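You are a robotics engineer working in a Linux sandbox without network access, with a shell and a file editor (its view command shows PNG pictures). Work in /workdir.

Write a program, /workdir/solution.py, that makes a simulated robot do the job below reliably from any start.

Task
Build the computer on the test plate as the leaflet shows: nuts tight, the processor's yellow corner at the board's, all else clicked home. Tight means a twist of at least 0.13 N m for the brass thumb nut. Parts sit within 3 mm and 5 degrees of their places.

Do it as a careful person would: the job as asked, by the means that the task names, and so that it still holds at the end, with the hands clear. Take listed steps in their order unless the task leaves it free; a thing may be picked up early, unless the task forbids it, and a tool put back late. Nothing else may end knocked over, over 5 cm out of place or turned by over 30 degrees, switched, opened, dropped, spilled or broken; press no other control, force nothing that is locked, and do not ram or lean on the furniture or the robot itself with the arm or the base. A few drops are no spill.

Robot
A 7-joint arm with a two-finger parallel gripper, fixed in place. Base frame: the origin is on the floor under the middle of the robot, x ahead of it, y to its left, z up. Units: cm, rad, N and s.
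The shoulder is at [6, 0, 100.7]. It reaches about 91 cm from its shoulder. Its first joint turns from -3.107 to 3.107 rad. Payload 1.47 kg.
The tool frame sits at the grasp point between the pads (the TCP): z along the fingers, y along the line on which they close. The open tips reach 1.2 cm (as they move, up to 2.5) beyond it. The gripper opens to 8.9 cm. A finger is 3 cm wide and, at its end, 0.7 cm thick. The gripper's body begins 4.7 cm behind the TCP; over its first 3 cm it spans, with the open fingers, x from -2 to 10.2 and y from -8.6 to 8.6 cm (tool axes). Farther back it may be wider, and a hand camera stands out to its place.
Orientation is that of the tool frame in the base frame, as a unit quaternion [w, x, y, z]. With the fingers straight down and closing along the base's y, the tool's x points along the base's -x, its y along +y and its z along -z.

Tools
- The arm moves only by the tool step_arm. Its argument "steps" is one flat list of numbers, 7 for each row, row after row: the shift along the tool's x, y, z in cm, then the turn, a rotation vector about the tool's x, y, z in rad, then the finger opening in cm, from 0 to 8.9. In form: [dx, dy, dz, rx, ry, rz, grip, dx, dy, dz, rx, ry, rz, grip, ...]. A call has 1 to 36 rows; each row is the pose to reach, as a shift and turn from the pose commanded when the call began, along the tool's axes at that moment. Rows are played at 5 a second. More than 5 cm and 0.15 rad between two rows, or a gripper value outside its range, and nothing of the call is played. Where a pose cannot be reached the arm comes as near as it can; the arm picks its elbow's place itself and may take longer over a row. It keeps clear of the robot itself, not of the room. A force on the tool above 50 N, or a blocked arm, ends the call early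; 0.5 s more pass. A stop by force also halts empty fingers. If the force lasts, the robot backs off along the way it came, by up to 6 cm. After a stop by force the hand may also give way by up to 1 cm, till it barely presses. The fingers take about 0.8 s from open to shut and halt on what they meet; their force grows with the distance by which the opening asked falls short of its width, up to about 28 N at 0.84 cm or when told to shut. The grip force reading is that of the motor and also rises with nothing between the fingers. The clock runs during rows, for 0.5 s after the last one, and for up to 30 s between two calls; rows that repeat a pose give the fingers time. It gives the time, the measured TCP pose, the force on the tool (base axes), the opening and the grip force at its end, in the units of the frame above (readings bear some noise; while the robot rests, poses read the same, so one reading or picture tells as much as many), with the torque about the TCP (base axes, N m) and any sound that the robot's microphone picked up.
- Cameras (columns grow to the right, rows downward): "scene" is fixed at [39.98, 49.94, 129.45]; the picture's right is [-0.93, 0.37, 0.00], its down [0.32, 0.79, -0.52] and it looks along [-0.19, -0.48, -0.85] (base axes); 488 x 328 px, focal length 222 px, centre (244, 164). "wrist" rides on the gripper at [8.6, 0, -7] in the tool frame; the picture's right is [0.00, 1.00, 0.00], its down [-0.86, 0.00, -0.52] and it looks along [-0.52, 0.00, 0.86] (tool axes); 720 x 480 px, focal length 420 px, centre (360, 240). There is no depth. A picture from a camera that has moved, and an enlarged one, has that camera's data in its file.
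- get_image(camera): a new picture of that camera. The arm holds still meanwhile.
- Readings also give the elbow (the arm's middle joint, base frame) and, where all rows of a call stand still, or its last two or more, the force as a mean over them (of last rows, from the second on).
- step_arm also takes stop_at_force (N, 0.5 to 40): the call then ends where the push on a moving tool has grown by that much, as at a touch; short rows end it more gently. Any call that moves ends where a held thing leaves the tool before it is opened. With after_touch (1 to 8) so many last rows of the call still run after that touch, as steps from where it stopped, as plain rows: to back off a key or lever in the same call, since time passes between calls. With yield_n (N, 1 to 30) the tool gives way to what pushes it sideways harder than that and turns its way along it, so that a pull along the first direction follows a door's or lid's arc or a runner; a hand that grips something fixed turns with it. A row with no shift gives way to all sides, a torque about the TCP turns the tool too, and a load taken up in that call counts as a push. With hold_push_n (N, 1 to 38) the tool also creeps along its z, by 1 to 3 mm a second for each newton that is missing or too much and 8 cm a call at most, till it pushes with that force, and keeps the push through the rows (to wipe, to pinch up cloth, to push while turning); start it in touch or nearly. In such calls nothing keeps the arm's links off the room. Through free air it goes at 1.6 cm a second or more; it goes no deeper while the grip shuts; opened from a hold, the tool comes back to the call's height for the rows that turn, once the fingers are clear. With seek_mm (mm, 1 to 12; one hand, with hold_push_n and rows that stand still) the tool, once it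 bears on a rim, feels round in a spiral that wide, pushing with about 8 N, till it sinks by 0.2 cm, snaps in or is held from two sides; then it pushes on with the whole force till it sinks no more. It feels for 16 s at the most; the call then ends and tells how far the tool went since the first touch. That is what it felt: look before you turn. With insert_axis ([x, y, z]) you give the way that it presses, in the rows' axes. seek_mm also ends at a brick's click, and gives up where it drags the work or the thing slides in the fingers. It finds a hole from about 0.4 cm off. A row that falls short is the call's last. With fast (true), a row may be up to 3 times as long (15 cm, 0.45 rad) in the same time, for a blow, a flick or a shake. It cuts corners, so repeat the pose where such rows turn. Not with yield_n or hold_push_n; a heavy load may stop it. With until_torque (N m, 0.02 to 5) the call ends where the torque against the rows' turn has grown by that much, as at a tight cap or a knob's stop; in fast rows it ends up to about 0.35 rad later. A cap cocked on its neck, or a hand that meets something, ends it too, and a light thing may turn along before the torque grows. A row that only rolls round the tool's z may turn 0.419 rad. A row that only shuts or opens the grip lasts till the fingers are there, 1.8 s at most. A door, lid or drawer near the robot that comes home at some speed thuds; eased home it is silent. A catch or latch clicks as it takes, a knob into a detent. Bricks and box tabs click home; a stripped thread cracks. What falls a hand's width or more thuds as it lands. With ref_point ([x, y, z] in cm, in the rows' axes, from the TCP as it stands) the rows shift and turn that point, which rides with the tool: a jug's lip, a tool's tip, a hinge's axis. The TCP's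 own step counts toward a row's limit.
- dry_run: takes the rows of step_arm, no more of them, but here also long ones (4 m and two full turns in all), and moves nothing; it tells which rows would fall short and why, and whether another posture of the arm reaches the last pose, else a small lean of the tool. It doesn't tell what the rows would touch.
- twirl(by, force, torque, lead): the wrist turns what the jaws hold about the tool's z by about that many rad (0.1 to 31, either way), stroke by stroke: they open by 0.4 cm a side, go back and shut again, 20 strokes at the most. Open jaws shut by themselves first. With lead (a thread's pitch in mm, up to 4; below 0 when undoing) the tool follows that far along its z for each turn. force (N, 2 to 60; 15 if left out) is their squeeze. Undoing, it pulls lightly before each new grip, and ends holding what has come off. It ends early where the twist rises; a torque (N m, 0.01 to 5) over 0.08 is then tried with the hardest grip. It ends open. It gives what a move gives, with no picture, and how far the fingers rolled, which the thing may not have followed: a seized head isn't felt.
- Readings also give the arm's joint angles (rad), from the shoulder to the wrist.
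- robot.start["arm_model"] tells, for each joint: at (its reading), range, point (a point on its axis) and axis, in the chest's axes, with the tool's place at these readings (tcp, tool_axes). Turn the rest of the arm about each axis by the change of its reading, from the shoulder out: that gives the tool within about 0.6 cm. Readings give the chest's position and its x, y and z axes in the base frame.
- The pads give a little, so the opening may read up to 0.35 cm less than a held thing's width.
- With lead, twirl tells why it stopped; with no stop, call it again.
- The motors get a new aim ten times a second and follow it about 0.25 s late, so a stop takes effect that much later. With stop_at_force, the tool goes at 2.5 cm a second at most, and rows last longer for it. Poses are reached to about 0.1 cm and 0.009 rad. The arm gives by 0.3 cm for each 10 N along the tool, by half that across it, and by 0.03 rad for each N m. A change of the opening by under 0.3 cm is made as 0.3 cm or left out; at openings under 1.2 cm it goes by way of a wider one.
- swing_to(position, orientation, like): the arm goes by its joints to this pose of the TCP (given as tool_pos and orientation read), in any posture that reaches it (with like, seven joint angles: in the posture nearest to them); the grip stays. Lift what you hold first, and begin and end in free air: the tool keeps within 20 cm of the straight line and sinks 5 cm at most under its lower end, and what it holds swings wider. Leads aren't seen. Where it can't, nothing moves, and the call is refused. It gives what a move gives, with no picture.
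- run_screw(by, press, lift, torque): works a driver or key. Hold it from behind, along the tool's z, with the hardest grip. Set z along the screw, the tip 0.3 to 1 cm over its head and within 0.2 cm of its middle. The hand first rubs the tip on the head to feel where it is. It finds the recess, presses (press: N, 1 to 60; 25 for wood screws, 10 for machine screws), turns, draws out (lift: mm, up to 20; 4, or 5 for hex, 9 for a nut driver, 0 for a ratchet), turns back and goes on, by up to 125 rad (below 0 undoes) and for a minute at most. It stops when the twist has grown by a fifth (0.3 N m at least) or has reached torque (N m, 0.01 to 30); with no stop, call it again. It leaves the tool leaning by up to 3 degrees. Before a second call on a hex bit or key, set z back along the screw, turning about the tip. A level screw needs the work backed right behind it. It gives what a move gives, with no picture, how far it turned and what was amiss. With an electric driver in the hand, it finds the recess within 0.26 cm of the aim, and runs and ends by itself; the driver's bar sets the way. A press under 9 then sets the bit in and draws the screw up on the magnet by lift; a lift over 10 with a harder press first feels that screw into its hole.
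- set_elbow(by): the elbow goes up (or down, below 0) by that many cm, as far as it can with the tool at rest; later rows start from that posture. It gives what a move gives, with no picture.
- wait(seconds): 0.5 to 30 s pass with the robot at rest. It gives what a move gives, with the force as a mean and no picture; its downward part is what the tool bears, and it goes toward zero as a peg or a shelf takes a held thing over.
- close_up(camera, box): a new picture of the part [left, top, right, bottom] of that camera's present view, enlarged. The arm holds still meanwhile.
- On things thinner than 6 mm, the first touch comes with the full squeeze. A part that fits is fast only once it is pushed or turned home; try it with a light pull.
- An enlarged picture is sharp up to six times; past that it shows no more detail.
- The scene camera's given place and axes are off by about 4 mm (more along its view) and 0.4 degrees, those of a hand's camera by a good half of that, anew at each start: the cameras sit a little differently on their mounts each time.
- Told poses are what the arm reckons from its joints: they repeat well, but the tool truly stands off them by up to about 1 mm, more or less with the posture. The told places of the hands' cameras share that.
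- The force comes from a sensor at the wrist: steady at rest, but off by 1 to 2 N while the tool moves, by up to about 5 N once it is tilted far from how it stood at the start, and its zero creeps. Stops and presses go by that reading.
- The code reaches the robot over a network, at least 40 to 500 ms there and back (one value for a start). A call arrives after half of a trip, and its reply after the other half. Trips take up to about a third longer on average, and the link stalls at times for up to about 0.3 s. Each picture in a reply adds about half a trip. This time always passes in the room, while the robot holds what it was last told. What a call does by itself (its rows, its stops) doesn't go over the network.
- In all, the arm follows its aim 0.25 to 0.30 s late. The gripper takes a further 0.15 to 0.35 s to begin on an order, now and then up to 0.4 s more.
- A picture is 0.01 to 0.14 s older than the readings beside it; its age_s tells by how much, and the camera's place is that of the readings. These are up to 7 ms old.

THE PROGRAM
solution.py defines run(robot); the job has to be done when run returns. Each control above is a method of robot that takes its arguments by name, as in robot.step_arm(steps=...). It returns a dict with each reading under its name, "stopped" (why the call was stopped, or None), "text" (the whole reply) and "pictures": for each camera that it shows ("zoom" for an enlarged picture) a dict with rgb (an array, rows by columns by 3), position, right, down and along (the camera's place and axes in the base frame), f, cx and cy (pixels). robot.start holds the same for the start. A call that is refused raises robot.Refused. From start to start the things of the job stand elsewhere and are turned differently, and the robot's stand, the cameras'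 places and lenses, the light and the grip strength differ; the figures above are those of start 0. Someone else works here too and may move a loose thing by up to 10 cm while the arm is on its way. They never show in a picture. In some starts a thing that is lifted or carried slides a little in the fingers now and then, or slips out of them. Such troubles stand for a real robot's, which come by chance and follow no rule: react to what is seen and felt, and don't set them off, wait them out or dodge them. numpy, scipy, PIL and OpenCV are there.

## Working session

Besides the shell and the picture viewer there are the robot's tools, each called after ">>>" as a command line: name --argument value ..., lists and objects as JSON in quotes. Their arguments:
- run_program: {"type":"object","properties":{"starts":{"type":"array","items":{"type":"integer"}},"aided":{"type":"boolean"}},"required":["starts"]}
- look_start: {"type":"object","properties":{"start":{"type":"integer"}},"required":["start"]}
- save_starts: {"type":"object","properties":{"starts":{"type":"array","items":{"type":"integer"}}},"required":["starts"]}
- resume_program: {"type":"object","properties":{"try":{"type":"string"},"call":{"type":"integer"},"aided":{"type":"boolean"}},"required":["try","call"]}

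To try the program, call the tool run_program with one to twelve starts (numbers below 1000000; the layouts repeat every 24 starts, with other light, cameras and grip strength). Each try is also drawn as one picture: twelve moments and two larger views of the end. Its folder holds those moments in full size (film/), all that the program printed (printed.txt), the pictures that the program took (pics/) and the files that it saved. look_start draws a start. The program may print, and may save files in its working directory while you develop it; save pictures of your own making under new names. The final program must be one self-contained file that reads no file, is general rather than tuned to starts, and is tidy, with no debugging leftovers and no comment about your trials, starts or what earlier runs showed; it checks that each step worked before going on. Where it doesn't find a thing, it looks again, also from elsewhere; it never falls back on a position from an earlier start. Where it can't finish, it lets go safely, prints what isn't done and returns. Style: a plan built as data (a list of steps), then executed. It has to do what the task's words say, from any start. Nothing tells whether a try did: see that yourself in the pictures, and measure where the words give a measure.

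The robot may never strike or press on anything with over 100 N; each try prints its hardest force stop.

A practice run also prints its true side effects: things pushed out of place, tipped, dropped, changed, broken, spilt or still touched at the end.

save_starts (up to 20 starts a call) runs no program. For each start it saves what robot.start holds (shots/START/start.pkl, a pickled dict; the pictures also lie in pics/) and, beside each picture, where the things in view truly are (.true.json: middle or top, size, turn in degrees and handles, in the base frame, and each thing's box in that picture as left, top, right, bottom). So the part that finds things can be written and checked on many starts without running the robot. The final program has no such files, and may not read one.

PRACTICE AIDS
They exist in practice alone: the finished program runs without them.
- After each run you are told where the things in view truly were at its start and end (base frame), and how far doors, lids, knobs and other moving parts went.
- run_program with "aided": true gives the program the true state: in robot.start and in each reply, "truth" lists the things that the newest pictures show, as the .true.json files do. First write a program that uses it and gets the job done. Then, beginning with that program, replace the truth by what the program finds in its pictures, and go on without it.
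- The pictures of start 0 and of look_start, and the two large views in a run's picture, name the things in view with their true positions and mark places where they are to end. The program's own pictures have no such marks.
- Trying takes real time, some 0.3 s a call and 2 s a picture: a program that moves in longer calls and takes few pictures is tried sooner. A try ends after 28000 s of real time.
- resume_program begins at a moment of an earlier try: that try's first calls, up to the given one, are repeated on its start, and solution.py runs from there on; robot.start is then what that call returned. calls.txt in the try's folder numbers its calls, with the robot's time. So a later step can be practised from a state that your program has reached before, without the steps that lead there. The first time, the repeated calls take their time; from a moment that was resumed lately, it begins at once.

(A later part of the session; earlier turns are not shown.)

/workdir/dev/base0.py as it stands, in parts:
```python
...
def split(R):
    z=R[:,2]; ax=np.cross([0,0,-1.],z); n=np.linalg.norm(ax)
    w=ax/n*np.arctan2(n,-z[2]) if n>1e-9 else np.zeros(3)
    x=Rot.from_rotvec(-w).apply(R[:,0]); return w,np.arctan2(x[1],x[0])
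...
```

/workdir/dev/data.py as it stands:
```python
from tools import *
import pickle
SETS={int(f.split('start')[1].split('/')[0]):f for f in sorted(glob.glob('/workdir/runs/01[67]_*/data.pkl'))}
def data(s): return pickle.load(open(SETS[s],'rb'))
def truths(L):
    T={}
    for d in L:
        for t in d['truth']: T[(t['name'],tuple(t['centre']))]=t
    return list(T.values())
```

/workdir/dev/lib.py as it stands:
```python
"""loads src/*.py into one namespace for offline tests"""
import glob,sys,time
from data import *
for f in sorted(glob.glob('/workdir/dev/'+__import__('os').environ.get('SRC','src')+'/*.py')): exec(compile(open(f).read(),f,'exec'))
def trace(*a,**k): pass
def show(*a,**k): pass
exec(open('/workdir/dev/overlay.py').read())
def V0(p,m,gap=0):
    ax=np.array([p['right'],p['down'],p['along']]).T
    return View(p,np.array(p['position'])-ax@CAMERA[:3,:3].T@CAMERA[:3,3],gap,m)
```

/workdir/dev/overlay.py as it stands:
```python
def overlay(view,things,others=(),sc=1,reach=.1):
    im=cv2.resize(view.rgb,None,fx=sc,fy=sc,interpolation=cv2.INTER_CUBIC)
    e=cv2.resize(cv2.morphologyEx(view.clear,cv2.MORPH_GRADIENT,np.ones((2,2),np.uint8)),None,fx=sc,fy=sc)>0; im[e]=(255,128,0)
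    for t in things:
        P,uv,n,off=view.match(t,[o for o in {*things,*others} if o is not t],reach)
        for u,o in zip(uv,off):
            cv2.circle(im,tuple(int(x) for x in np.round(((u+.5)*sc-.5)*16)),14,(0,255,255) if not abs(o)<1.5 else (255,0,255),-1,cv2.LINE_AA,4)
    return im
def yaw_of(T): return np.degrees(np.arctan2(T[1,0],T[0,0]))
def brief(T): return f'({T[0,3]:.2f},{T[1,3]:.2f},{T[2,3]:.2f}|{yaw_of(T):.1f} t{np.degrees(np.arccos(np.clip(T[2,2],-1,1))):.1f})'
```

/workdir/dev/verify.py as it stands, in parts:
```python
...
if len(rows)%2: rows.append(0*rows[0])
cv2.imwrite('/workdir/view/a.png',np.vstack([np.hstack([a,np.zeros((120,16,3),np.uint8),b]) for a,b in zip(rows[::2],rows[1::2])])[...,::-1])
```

```bash
cd /workdir/dev; cat > cellpics.py <<'EOF'
from lib import *
import json,glob,os
def load(f):
    p=json.load(open(f[:-4]+'.json')); p['rgb']=cv2.imread(f)[...,::-1].copy(); return p
fs=sorted(glob.glob('/workdir/runs/065_start4005/pics/*_wrist.png'),key=lambda f:int(os.path.basename(f).split('_')[0]))
print(len(fs))
ims=[]
sel=fs[len(fs)//4:]
sel=[sel[int(i)] for i in np.linspace(0,len(sel)-1,30)]
for f in sel:
    im=cv2.resize(load(f)['rgb'][40:400,180:540],(210,210),interpolation=cv2.INTER_AREA); cv2.putText(im,os.path.basename(f).split('_')[0],(2,14),0,.5,(255,255,0),1); ims.append(im)
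cv2.imwrite('/workdir/view/a.png',np.vstack([np.hstack(ims[i:i+6]) for i in range(0,30,6)])[...,::-1])
EOF
python3 cellpics.py
```

```text
207
```

View /workdir/view/a.png

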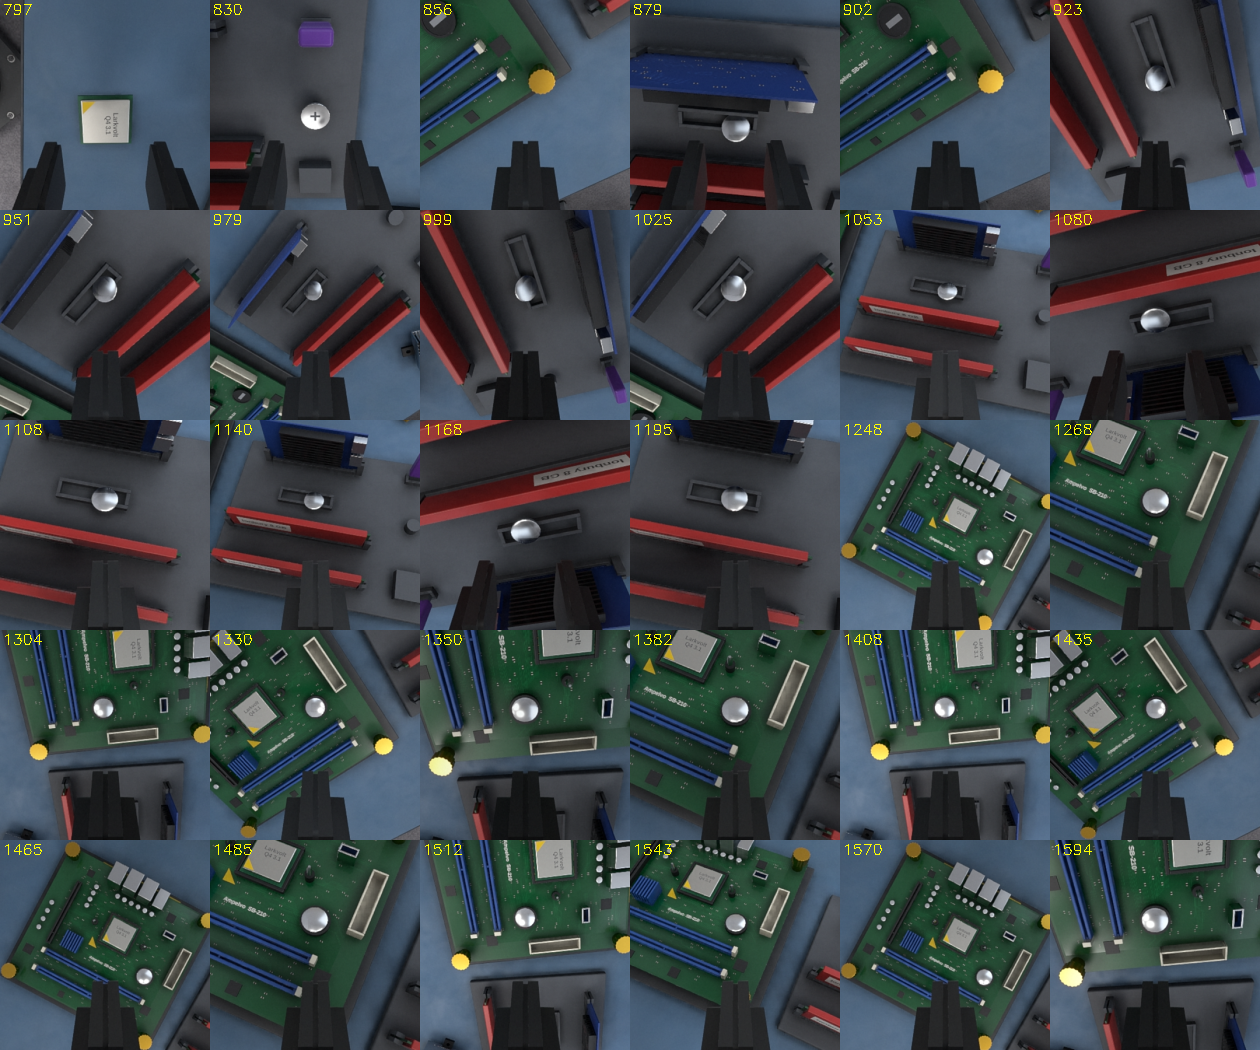

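```bash
cd /workdir; cmp solution.py dev/final_13b.py && echo same; free -g; nproc
```

```text
same
               total        used        free      shared  buff/cache   available
Mem:               3           0           3           0           0           3
Swap:              0           0           0
2
```

```bash
cd /workdir/dev; timeout 120 python3 verify.py 065 4004:53.4,43.2,-101 4006:61,32.9,-99 4007:53.8,42.5,99 4008:64.4,27.6,-91 4009:68.6,28.6,-172 4010:59.1,32.8,90 4011:61,36.6,173 4012:59.2,38.8,-177; cp /workdir/view/a.png /workdir/view/v065.png
```

```text
(no output)
```

View /workdir/view/v065.png

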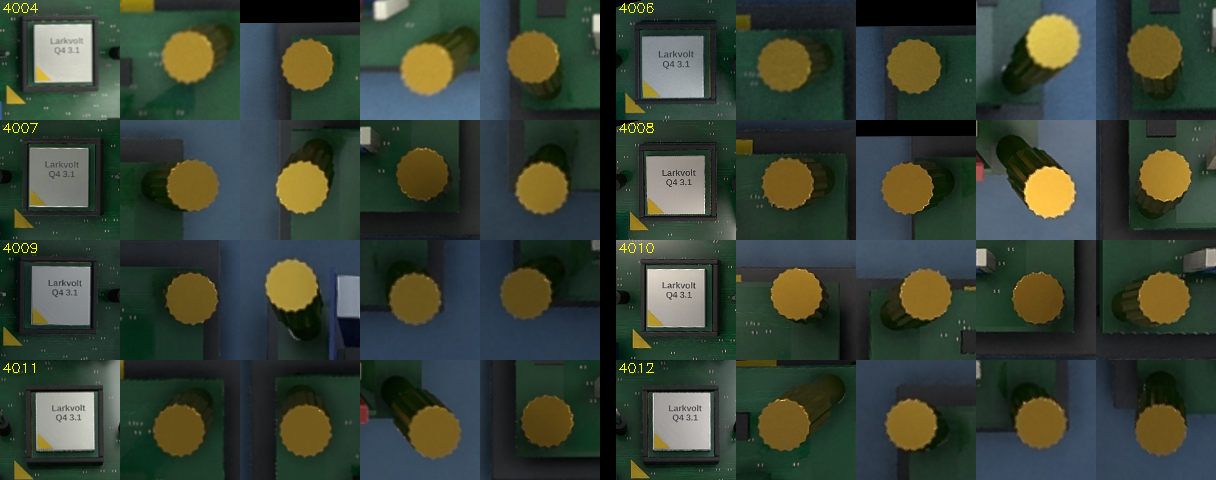

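>>> run_program --starts '[5006,5007,5008,5009,5010,5011]' --aided false

```text
start 5006: the program ran to its end; ended at 1244 s after 698 calls; force stops 0; side effects: none; picture: runs/066_start5006/film.png
truly, at the start (base frame, cm): test plate middle [58.0, 26.2, 75.5], turned -88.0 degrees; motherboard middle [57.2, 55.7, 78.1], turned -114.0 degrees; processor middle [58.3, -8.3, 76.0], turned -95.0 degrees; brass thumb nut middle [38.5, 45.3, 75.0], turned -51.0 degrees; brass thumb nut middle [39.3, 34.6, 75.0], turned 56.0 degrees; brass thumb nut middle [44.1, 19.8, 75.0], turned 137.0 degrees; brass thumb nut middle [38.3, 19.1, 75.0], turned -81.0 degrees; coin cell middle [64.2, -8.8, 76.0], turned -95.0 degrees; heat sink middle [41.9, 7.1, 75.5], turned -36.0 degrees; processor fan middle [42.6, -3.3, 74.7], turned -143.0 degrees; red memory module middle [58.5, 2.7, 76.4], turned -95.0 degrees; red memory module middle [62.5, 2.4, 76.4], turned -95.0 degrees; yellow power module middle [50.6, -8.0, 74.6], turned 92.0 degrees; purple licence dongle middle [69.9, -9.3, 76.9], turned -95.0 degrees; blue graphics card middle [70.4, 1.7, 77.7], turned 175.0 degrees; relay middle [42.1, -19.9, 75.1], turned -87.0 degrees
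truly, at the end (base frame, cm): test plate middle [57.9, 26.1, 75.5], turned -88.0 degrees; motherboard middle [57.9, 26.1, 77.6], turned -88.0 degrees; brass thumb nut middle [49.2, 35.4, 77.2], turned 41.0 degrees; brass thumb nut middle [66.7, 16.9, 77.2], turned 138.0 degrees; brass thumb nut middle [66.1, 35.9, 77.2], turned -86.0 degrees; brass thumb nut middle [49.7, 16.4, 77.2], turned 31.0 degrees; coin cell middle [56.7, 20.0, 76.8], turned -73.0 degrees; heat sink middle [59.9, 25.6, 78.5], turned 92.0 degrees; processor fan middle [59.9, 25.6, 80.4], turned -178.0 degrees; red memory module middle [51.1, 25.9, 78.0], turned -88.0 degrees; red memory module middle [53.6, 25.9, 78.0], turned -88.0 degrees; yellow power module middle [59.6, 16.9, 78.2], turned 92.0 degrees; purple licence dongle middle [62.9, 20.0, 78.7], turned -88.0 degrees; blue graphics card middle [58.9, 32.9, 79.3], turned -88.0 degrees; leaflet middle [86.7, 40.0, 87.3], turned -87.0 degrees; board rest middle [57.2, 55.7, 75.2], turned -114.0 degrees
Mishap with the second nut: the second nut is no longer where it was.
Searching for the second nut.

start 5007: the program ran to its end; ended at 1624 s after 849 calls; force stops 0; side effects: none; picture: runs/066_start5007/film.png
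truly, at the start (base frame, cm): test plate middle [54.6, 40.3, 75.5], turned -90.0 degrees; motherboard middle [53.4, 71.6, 78.1], turned -111.0 degrees; processor middle [48.0, 6.4, 76.0], turned -92.0 degrees; brass thumb nut middle [34.4, 53.7, 75.0], turned -78.0 degrees; brass thumb nut middle [34.9, 41.4, 75.0], turned -163.0 degrees; brass thumb nut middle [39.6, 36.0, 75.0], turned -151.0 degrees; brass thumb nut middle [33.1, 30.2, 75.0], turned -127.0 degrees; coin cell middle [54.0, 6.2, 76.0], turned -92.0 degrees; heat sink middle [32.8, 18.8, 75.5], turned -64.0 degrees; processor fan middle [35.1, 5.4, 74.7], turned -78.0 degrees; red memory module middle [47.7, 17.4, 76.4], turned -92.0 degrees; red memory module middle [51.7, 17.3, 76.4], turned -92.0 degrees; yellow power module middle [75.4, 25.8, 74.6], turned -21.0 degrees; purple licence dongle middle [59.7, 6.0, 76.9], turned -92.0 degrees; blue graphics card middle [59.6, 17.0, 77.7], turned 178.0 degrees; relay middle [37.1, -4.9, 75.1], turned -87.0 degrees
truly, at the end (base frame, cm): test plate middle [54.4, 40.1, 75.5], turned -89.0 degrees; motherboard middle [54.4, 40.1, 77.6], turned -89.0 degrees; brass thumb nut middle [63.1, 30.7, 77.2], turned -1.0 degrees; brass thumb nut middle [45.8, 49.5, 77.2], turned -51.0 degrees; brass thumb nut middle [62.8, 49.7, 77.2], turned -143.0 degrees; brass thumb nut middle [46.1, 30.5, 77.2], turned -16.0 degrees; coin cell middle [53.1, 34.1, 76.8], turned -75.0 degrees; heat sink middle [56.4, 39.6, 78.5], turned -89.0 degrees; processor fan middle [56.4, 39.6, 80.4], turned -89.0 degrees; red memory module middle [47.6, 40.0, 78.0], turned -89.0 degrees; red memory module middle [50.1, 40.0, 78.0], turned -89.0 degrees; yellow power module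 middle [56.0, 30.9, 78.2], turned -89.0 degrees; purple licence dongle middle [59.3, 34.0, 78.7], turned -90.0 degrees; blue graphics card middle [55.5, 46.9, 79.3], turned -89.0 degrees; leaflet middle [80.9, 53.4, 87.3], turned -82.0 degrees; board rest middle [53.4, 71.6, 75.2], turned -111.0 degrees
truly, parts that move: spares box right side turns from 90 (shut) to 0 (open) degrees: 0 at the start, 0 to 0 on the way, 0 at the end; spares box right front ear turns from 90 (shut) to 0 (open) degrees: -0 at the start, -0 to -0 on the way, -0 at the end
Mishap with the fan: the fan is not between the fingers as it should be.
Searching for the fan.
Mishap with the power module: the fingers met something on their way round the power module.
Searching for the power module.

start 5008: the program ran to its end; ended at 1833 s after 906 calls; force stops 0; side effects: none; picture: runs/066_start5008/film.png
truly, at the start (base frame, cm): test plate middle [63.6, 22.4, 75.5], turned -175.0 degrees; motherboard middle [63.8, 49.4, 78.1], turned -72.0 degrees; processor middle [58.3, -12.5, 76.0], turned -91.0 degrees; brass thumb nut middle [46.8, 35.9, 75.0], turned -150.0 degrees; brass thumb nut middle [42.9, 27.0, 75.0], turned 21.0 degrees; brass thumb nut middle [47.1, 22.3, 75.0], turned 168.0 degrees; brass thumb nut middle [40.2, 4.9, 75.0], turned -55.0 degrees; coin cell middle [64.3, -12.6, 76.0], turned -91.0 degrees; heat sink middle [48.4, 4.4, 75.5], turned -147.0 degrees; processor fan middle [49.8, -13.9, 74.7], turned 55.0 degrees; red memory module middle [57.8, -1.5, 76.4], turned -91.0 degrees; red memory module middle [61.8, -1.6, 76.4], turned -91.0 degrees; yellow power module middle [78.9, -9.9, 74.6], turned 121.0 degrees; purple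 licence dongle middle [70.0, -12.7, 76.9], turned -91.0 degrees; blue graphics card middle [69.8, -1.7, 77.7], turned 179.0 degrees; parts holder middle [64.0, -4.8, 75.3], turned -91.0 degrees
truly, at the end (base frame, cm): test plate middle [63.5, 22.4, 75.5], turned -175.0 degrees; motherboard middle [63.5, 22.4, 77.6], turned -175.0 degrees; brass thumb nut middle [73.7, 14.8, 77.2], turned 52.0 degrees; brass thumb nut middle [54.8, 13.0, 77.2], turned -97.0 degrees; coin cell middle [57.5, 23.1, 76.8], turned -70.0 degrees; heat sink middle [63.2, 20.3, 78.5], turned -175.0 degrees; processor fan middle [63.2, 20.3, 80.4], turned 95.0 degrees; red memory module middle [62.9, 29.1, 78.0], turned -175.0 degrees; red memory module middle [63.2, 26.7, 78.0], turned -175.0 degrees; yellow power module middle [54.5, 20.0, 78.2], turned 5.0 degrees; purple licence dongle middle [57.8, 17.0, 78.7], turned -175.0 degrees; blue graphics card middle [70.4, 21.8, 79.3], turned -175.0 degrees; leaflet middle [93.5, 34.1, 87.3], turned -99.0 degrees; parts holder middle [63.9, -4.8, 75.3], turned -91.0 degrees; board rest middle [63.8, 49.4, 75.2], turned -72.0 degrees
truly, parts that move: spares box right front ear turns from 90 (shut) to 0 (open) degrees: -0 at the start, -0 to -0 on the way, -0 at the end
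Mishap with the fourth nut: the fourth nut is no longer where it was.
Searching for the fourth nut.
Searching for the power module.
Mishap with the power module: the arm was stopped on its way: the held thing left the tool; the commanded pose is now the measured one.
Searching for the power module.

start 5009: the program ran to its end; ended at 1314 s after 699 calls; force stops 0; side effects: none; picture: runs/066_start5009/film.png
truly, at the start (base frame, cm): test plate middle [47.9, 32.9, 75.5], turned -96.0 degrees; motherboard middle [56.4, 59.9, 78.1], turned -94.0 degrees; processor middle [46.2, -2.4, 76.0], turned -102.0 degrees; coin cell middle [52.0, -3.7, 76.0], turned -102.0 degrees; heat sink middle [32.0, 13.2, 75.5], turned -122.0 degrees; processor fan middle [79.1, 2.0, 74.7], turned 124.0 degrees; red memory module middle [47.8, 8.5, 76.4], turned -102.0 degrees; red memory module middle [51.7, 7.6, 76.4], turned -102.0 degrees; yellow power module middle [37.6, 2.4, 74.6], turned 155.0 degrees; purple licence dongle middle [57.6, -4.9, 76.9], turned -102.0 degrees; blue graphics card middle [59.5, 6.0, 77.7], turned 168.0 degrees; fuse pack middle [43.8, -14.7, 74.9], turned -94.0 degrees; sensor pack middle [50.5, -14.7, 75.1], turned -88.0 degrees; parts holder middle [53.2, 4.0, 75.3], turned -102.0 degrees; relay middle [37.1, -14.9, 75.1], turned -87.0 degrees; bulb pack middle [57.2, -14.7, 75.0], turned -92.0 degrees
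truly, at the end (base frame, cm): test plate middle [47.9, 32.8, 75.5], turned -97.0 degrees; motherboard middle [47.9, 32.8, 77.6], turned -97.0 degrees; brass thumb nut middle [55.2, 22.4, 77.2], turned -84.0 degrees; brass thumb nut middle [38.4, 24.4, 77.2], turned -108.0 degrees; brass thumb nut middle [57.5, 41.2, 77.2], turned -47.0 degrees; brass thumb nut middle [40.6, 43.2, 77.2], turned -20.0 degrees; coin cell middle [45.9, 27.0, 76.8], turned -82.0 degrees; heat sink middle [49.8, 32.0, 78.5], turned -97.0 degrees; processor fan middle [49.8, 32.0, 80.4], turned 83.0 degrees; red memory module middle [41.2, 33.6, 78.0], turned -97.0 degrees; red memory module middle [43.6, 33.3, 78.0], turned -97.0 degrees; yellow power module middle [48.3, 23.5, 78.2], turned 83.0 degrees; purple licence dongle middle [51.9, 26.0, 78.7], turned -97.0 degrees; blue graphics card middle [49.9, 39.4, 79.3], turned -97.0 degrees; board rest middle [56.4, 59.9, 75.2], turned -94.0 degrees; leaflet middle [80.9, 34.1, 87.3], turned -89.0 degrees
truly, parts that move: spares box right front ear turns from 90 (shut) to 0 (open) degrees: -0 at the start, -0 to -0 on the way, -0 at the end; spares box inner wall turns from 90 (shut) to 0 (open) degrees: 0 at the start, 0 to 0 on the way, 0 at the end
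Searching for the heat sink.

start 5010: the program ran to its end; ended at 1706 s after 893 calls; force stops 0; side effects: none; picture: runs/066_start5010/film.png
truly, at the start (base frame, cm): test plate middle [67.4, 34.3, 75.5], turned -87.0 degrees; motherboard middle [66.7, 61.2, 78.1], turned -103.0 degrees; processor middle [66.6, -4.2, 76.0], turned -84.0 degrees; brass thumb nut middle [51.4, 40.5, 75.0], turned -121.0 degrees; brass thumb nut middle [47.3, 36.6, 75.0], turned -79.0 degrees; brass thumb nut middle [53.1, 31.7, 75.0], turned 175.0 degrees; brass thumb nut middle [49.2, 23.8, 75.0], turned 144.0 degrees; coin cell middle [72.6, -3.6, 76.0], turned -84.0 degrees; heat sink middle [56.1, 13.4, 75.5], turned -97.0 degrees; processor fan middle [48.7, 8.1, 74.7], turned 89.0 degrees; red memory module middle [64.8, 6.7, 76.4], turned -84.0 degrees; red memory module middle [68.8, 7.1, 76.4], turned -84.0 degrees; yellow power module middle [56.7, 4.0, 74.6], turned -107.0 degrees; purple licence dongle middle [78.2, -3.1, 76.9], turned -84.0 degrees; blue graphics card middle [76.7, 7.8, 77.7], turned -174.0 degrees; relay middle [52.1, -14.9, 75.1], turned -87.0 degrees
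truly, at the end (base frame, cm): test plate middle [67.3, 34.3, 75.5], turned -87.0 degrees; motherboard middle [67.3, 34.2, 77.6], turned -86.0 degrees; brass thumb nut middle [76.4, 25.3, 77.2], turned -122.0 degrees; brass thumb nut middle [75.3, 44.2, 77.2], turned -59.0 degrees; brass thumb nut middle [58.3, 43.2, 77.2], turned -67.0 degrees; brass thumb nut middle [59.4, 24.3, 77.2], turned -99.0 degrees; coin cell middle [66.3, 28.2, 76.8], turned -56.0 degrees; heat sink middle [69.3, 33.9, 78.5], turned -87.0 degrees; processor fan middle [69.3, 33.9, 80.4], turned 93.0 degrees; red memory module middle [60.5, 33.8, 78.0], turned -86.0 degrees; red memory module middle [63.0, 34.0, 78.0], turned -86.0 degrees; yellow power module middle [69.3, 25.2, 78.2], turned -87.0 degrees; purple licence dongle middle [72.5, 28.4, 78.7], turned -87.0 degrees; blue graphics card middle [68.1, 41.1, 79.3], turned -86.0 degrees; board rest middle [66.6, 61.2, 75.2], turned -103.0 degrees; leaflet middle [98.7, 36.3, 87.3], turned -92.0 degrees
truly, parts that move: spares box right front ear turns from 90 (shut) to 0 (open) degrees: -0 at the start, -0 to -0 on the way, -0 at the end; spares box right side turns from 90 (shut) to 0 (open) degrees: 0 at the start, 0 to 0 on the way, 0 at the end; spares box inner wall turns from 90 (shut) to 0 (open) degrees: 0 at the start, 0 to 0 on the way, 0 at the end; spares box wall top turns from 90 (shut) to 0 (open) degrees: -0 at the start, -0 to -0 on the way, -0 at the end
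Mishap with the motherboard: the motherboard has slipped out of the fingers.
Searching for the motherboard.

start 5011: the program ran to its end; ended at 1772 s after 805 calls; force stops 0; side effects: none; picture: runs/066_start5011/film.png
truly, at the start (base frame, cm): test plate middle [65.6, 24.0, 75.5], turned -91.0 degrees; motherboard middle [62.5, 51.5, 78.1], turned -93.0 degrees; processor middle [62.3, -10.1, 76.0], turned -102.0 degrees; brass thumb nut middle [48.2, 12.2, 75.0], turned -70.0 degrees; coin cell middle [68.2, -11.3, 76.0], turned -102.0 degrees; heat sink middle [51.0, 3.8, 75.5], turned -85.0 degrees; processor fan middle [49.8, -8.3, 74.7], turned -177.0 degrees; red memory module middle [63.9, 0.8, 76.4], turned -102.0 degrees; red memory module middle [67.8, 0.0, 76.4], turned -102.0 degrees; yellow power module middle [86.1, -3.4, 74.6], turned -51.0 degrees; purple licence dongle middle [73.8, -12.5, 76.9], turned -102.0 degrees; blue graphics card middle [75.6, -1.6, 77.7], turned 168.0 degrees; relay middle [52.1, -24.9, 75.1], turned -87.0 degrees; fuse pack middle [58.8, -24.7, 74.9], turned -94.0 degrees; spares box right front ear middle [52.5, -38.6, 74.1], turned to -0.0 degrees (shut 90.0, open 0.0); sensor pack middle [65.5, -24.7, 75.1], turned -88.0 degrees
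truly, at the end (base frame, cm): test plate middle [65.5, 24.0, 75.5], turned -92.0 degrees; motherboard middle [65.6, 24.1, 77.6], turned -92.0 degrees; brass thumb nut middle [57.3, 33.7, 77.2], turned 108.0 degrees; brass thumb nut middle [56.8, 14.8, 77.2], turned -40.0 degrees; brass thumb nut middle [74.3, 33.3, 77.2], turned -156.0 degrees; brass thumb nut middle [73.8, 14.3, 77.2], turned 45.0 degrees; coin cell middle [64.1, 18.1, 76.8], turned -76.0 degrees; heat sink middle [67.6, 23.5, 78.5], turned 88.0 degrees; processor fan middle [67.6, 23.5, 80.4], turned 178.0 degrees; red memory module middle [58.8, 24.3, 78.0], turned -91.0 degrees; red memory module middle [61.3, 24.2, 78.0], turned -92.0 degrees; yellow power module middle [66.9, 14.8, 78.2], turned -92.0 degrees; purple licence dongle middle [70.2, 17.8, 78.7], turned -93.0 degrees; blue graphics card middle [67.0, 30.9, 79.3], turned -92.0 degrees; board rest middle [62.5, 51.5, 75.2], turned -93.0 degrees; leaflet middle [96.2, 31.5, 87.3], turned -90.0 degrees
truly, parts that move: spares box right front ear turns from 90 (shut) to 0 (open) degrees: -0 at the start, -0 to -0 on the way, -0 at the end; spares box inner wall turns from 90 (shut) to 0 (open) degrees: 0 at the start, 0 to 0 on the way, 0 at the end; spares box left front ear turns from 90 (shut) to 0 (open) degrees: -0 at the start, -0 to -0 on the way, -0 at the end
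Mishap with the first nut: the first nut is not between the fingers as it should be.
Searching for the first nut.
```

```bash
cd /workdir/dev; timeout 120 python3 verify.py 066 5006:57.9,26.1,-88 5007:54.4,40.1,-89 5008:63.5,22.4,-175 5009:47.9,32.8,-97 5010:67.3,34.2,-86 5011:65.6,24.1,-92; cp /workdir/view/a.png /workdir/view/v066.png; for s in 5006 5007 5008 5009 5010 5011; do echo "== $s"; cat /workdir/runs/066_start$s/printed.txt; done; wc -l src/*
```

```text
== 5006
Mishap with the second nut: the second nut is no longer where it was.
Searching for the second nut.
== 5007
Mishap with the fan: the fan is not between the fingers as it should be.
Searching for the fan.
Mishap with the power module: the fingers met something on their way round the power module.
Searching for the power module.
== 5008
Mishap with the fourth nut: the fourth nut is no longer where it was.
Searching for the fourth nut.
Searching for the power module.
Mishap with the power module: the arm was stopped on its way: the held thing left the tool; the commanded pose is now the measured one.
Searching for the power module.
== 5009
Searching for the heat sink.
== 5010
Mishap with the motherboard: the motherboard has slipped out of the fingers.
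Searching for the motherboard.
== 5011
Mishap with the first nut: the first nut is not between the fingers as it should be.
Searching for the first nut.
    73 src/10_geometry.py
   353 src/20_shapes.py
   331 src/30_vision.py
   217 src/40_arm.py
   310 src/50_planning.py
   341 src/60_bench.py
   468 src/70_job.py
  2093 total
```

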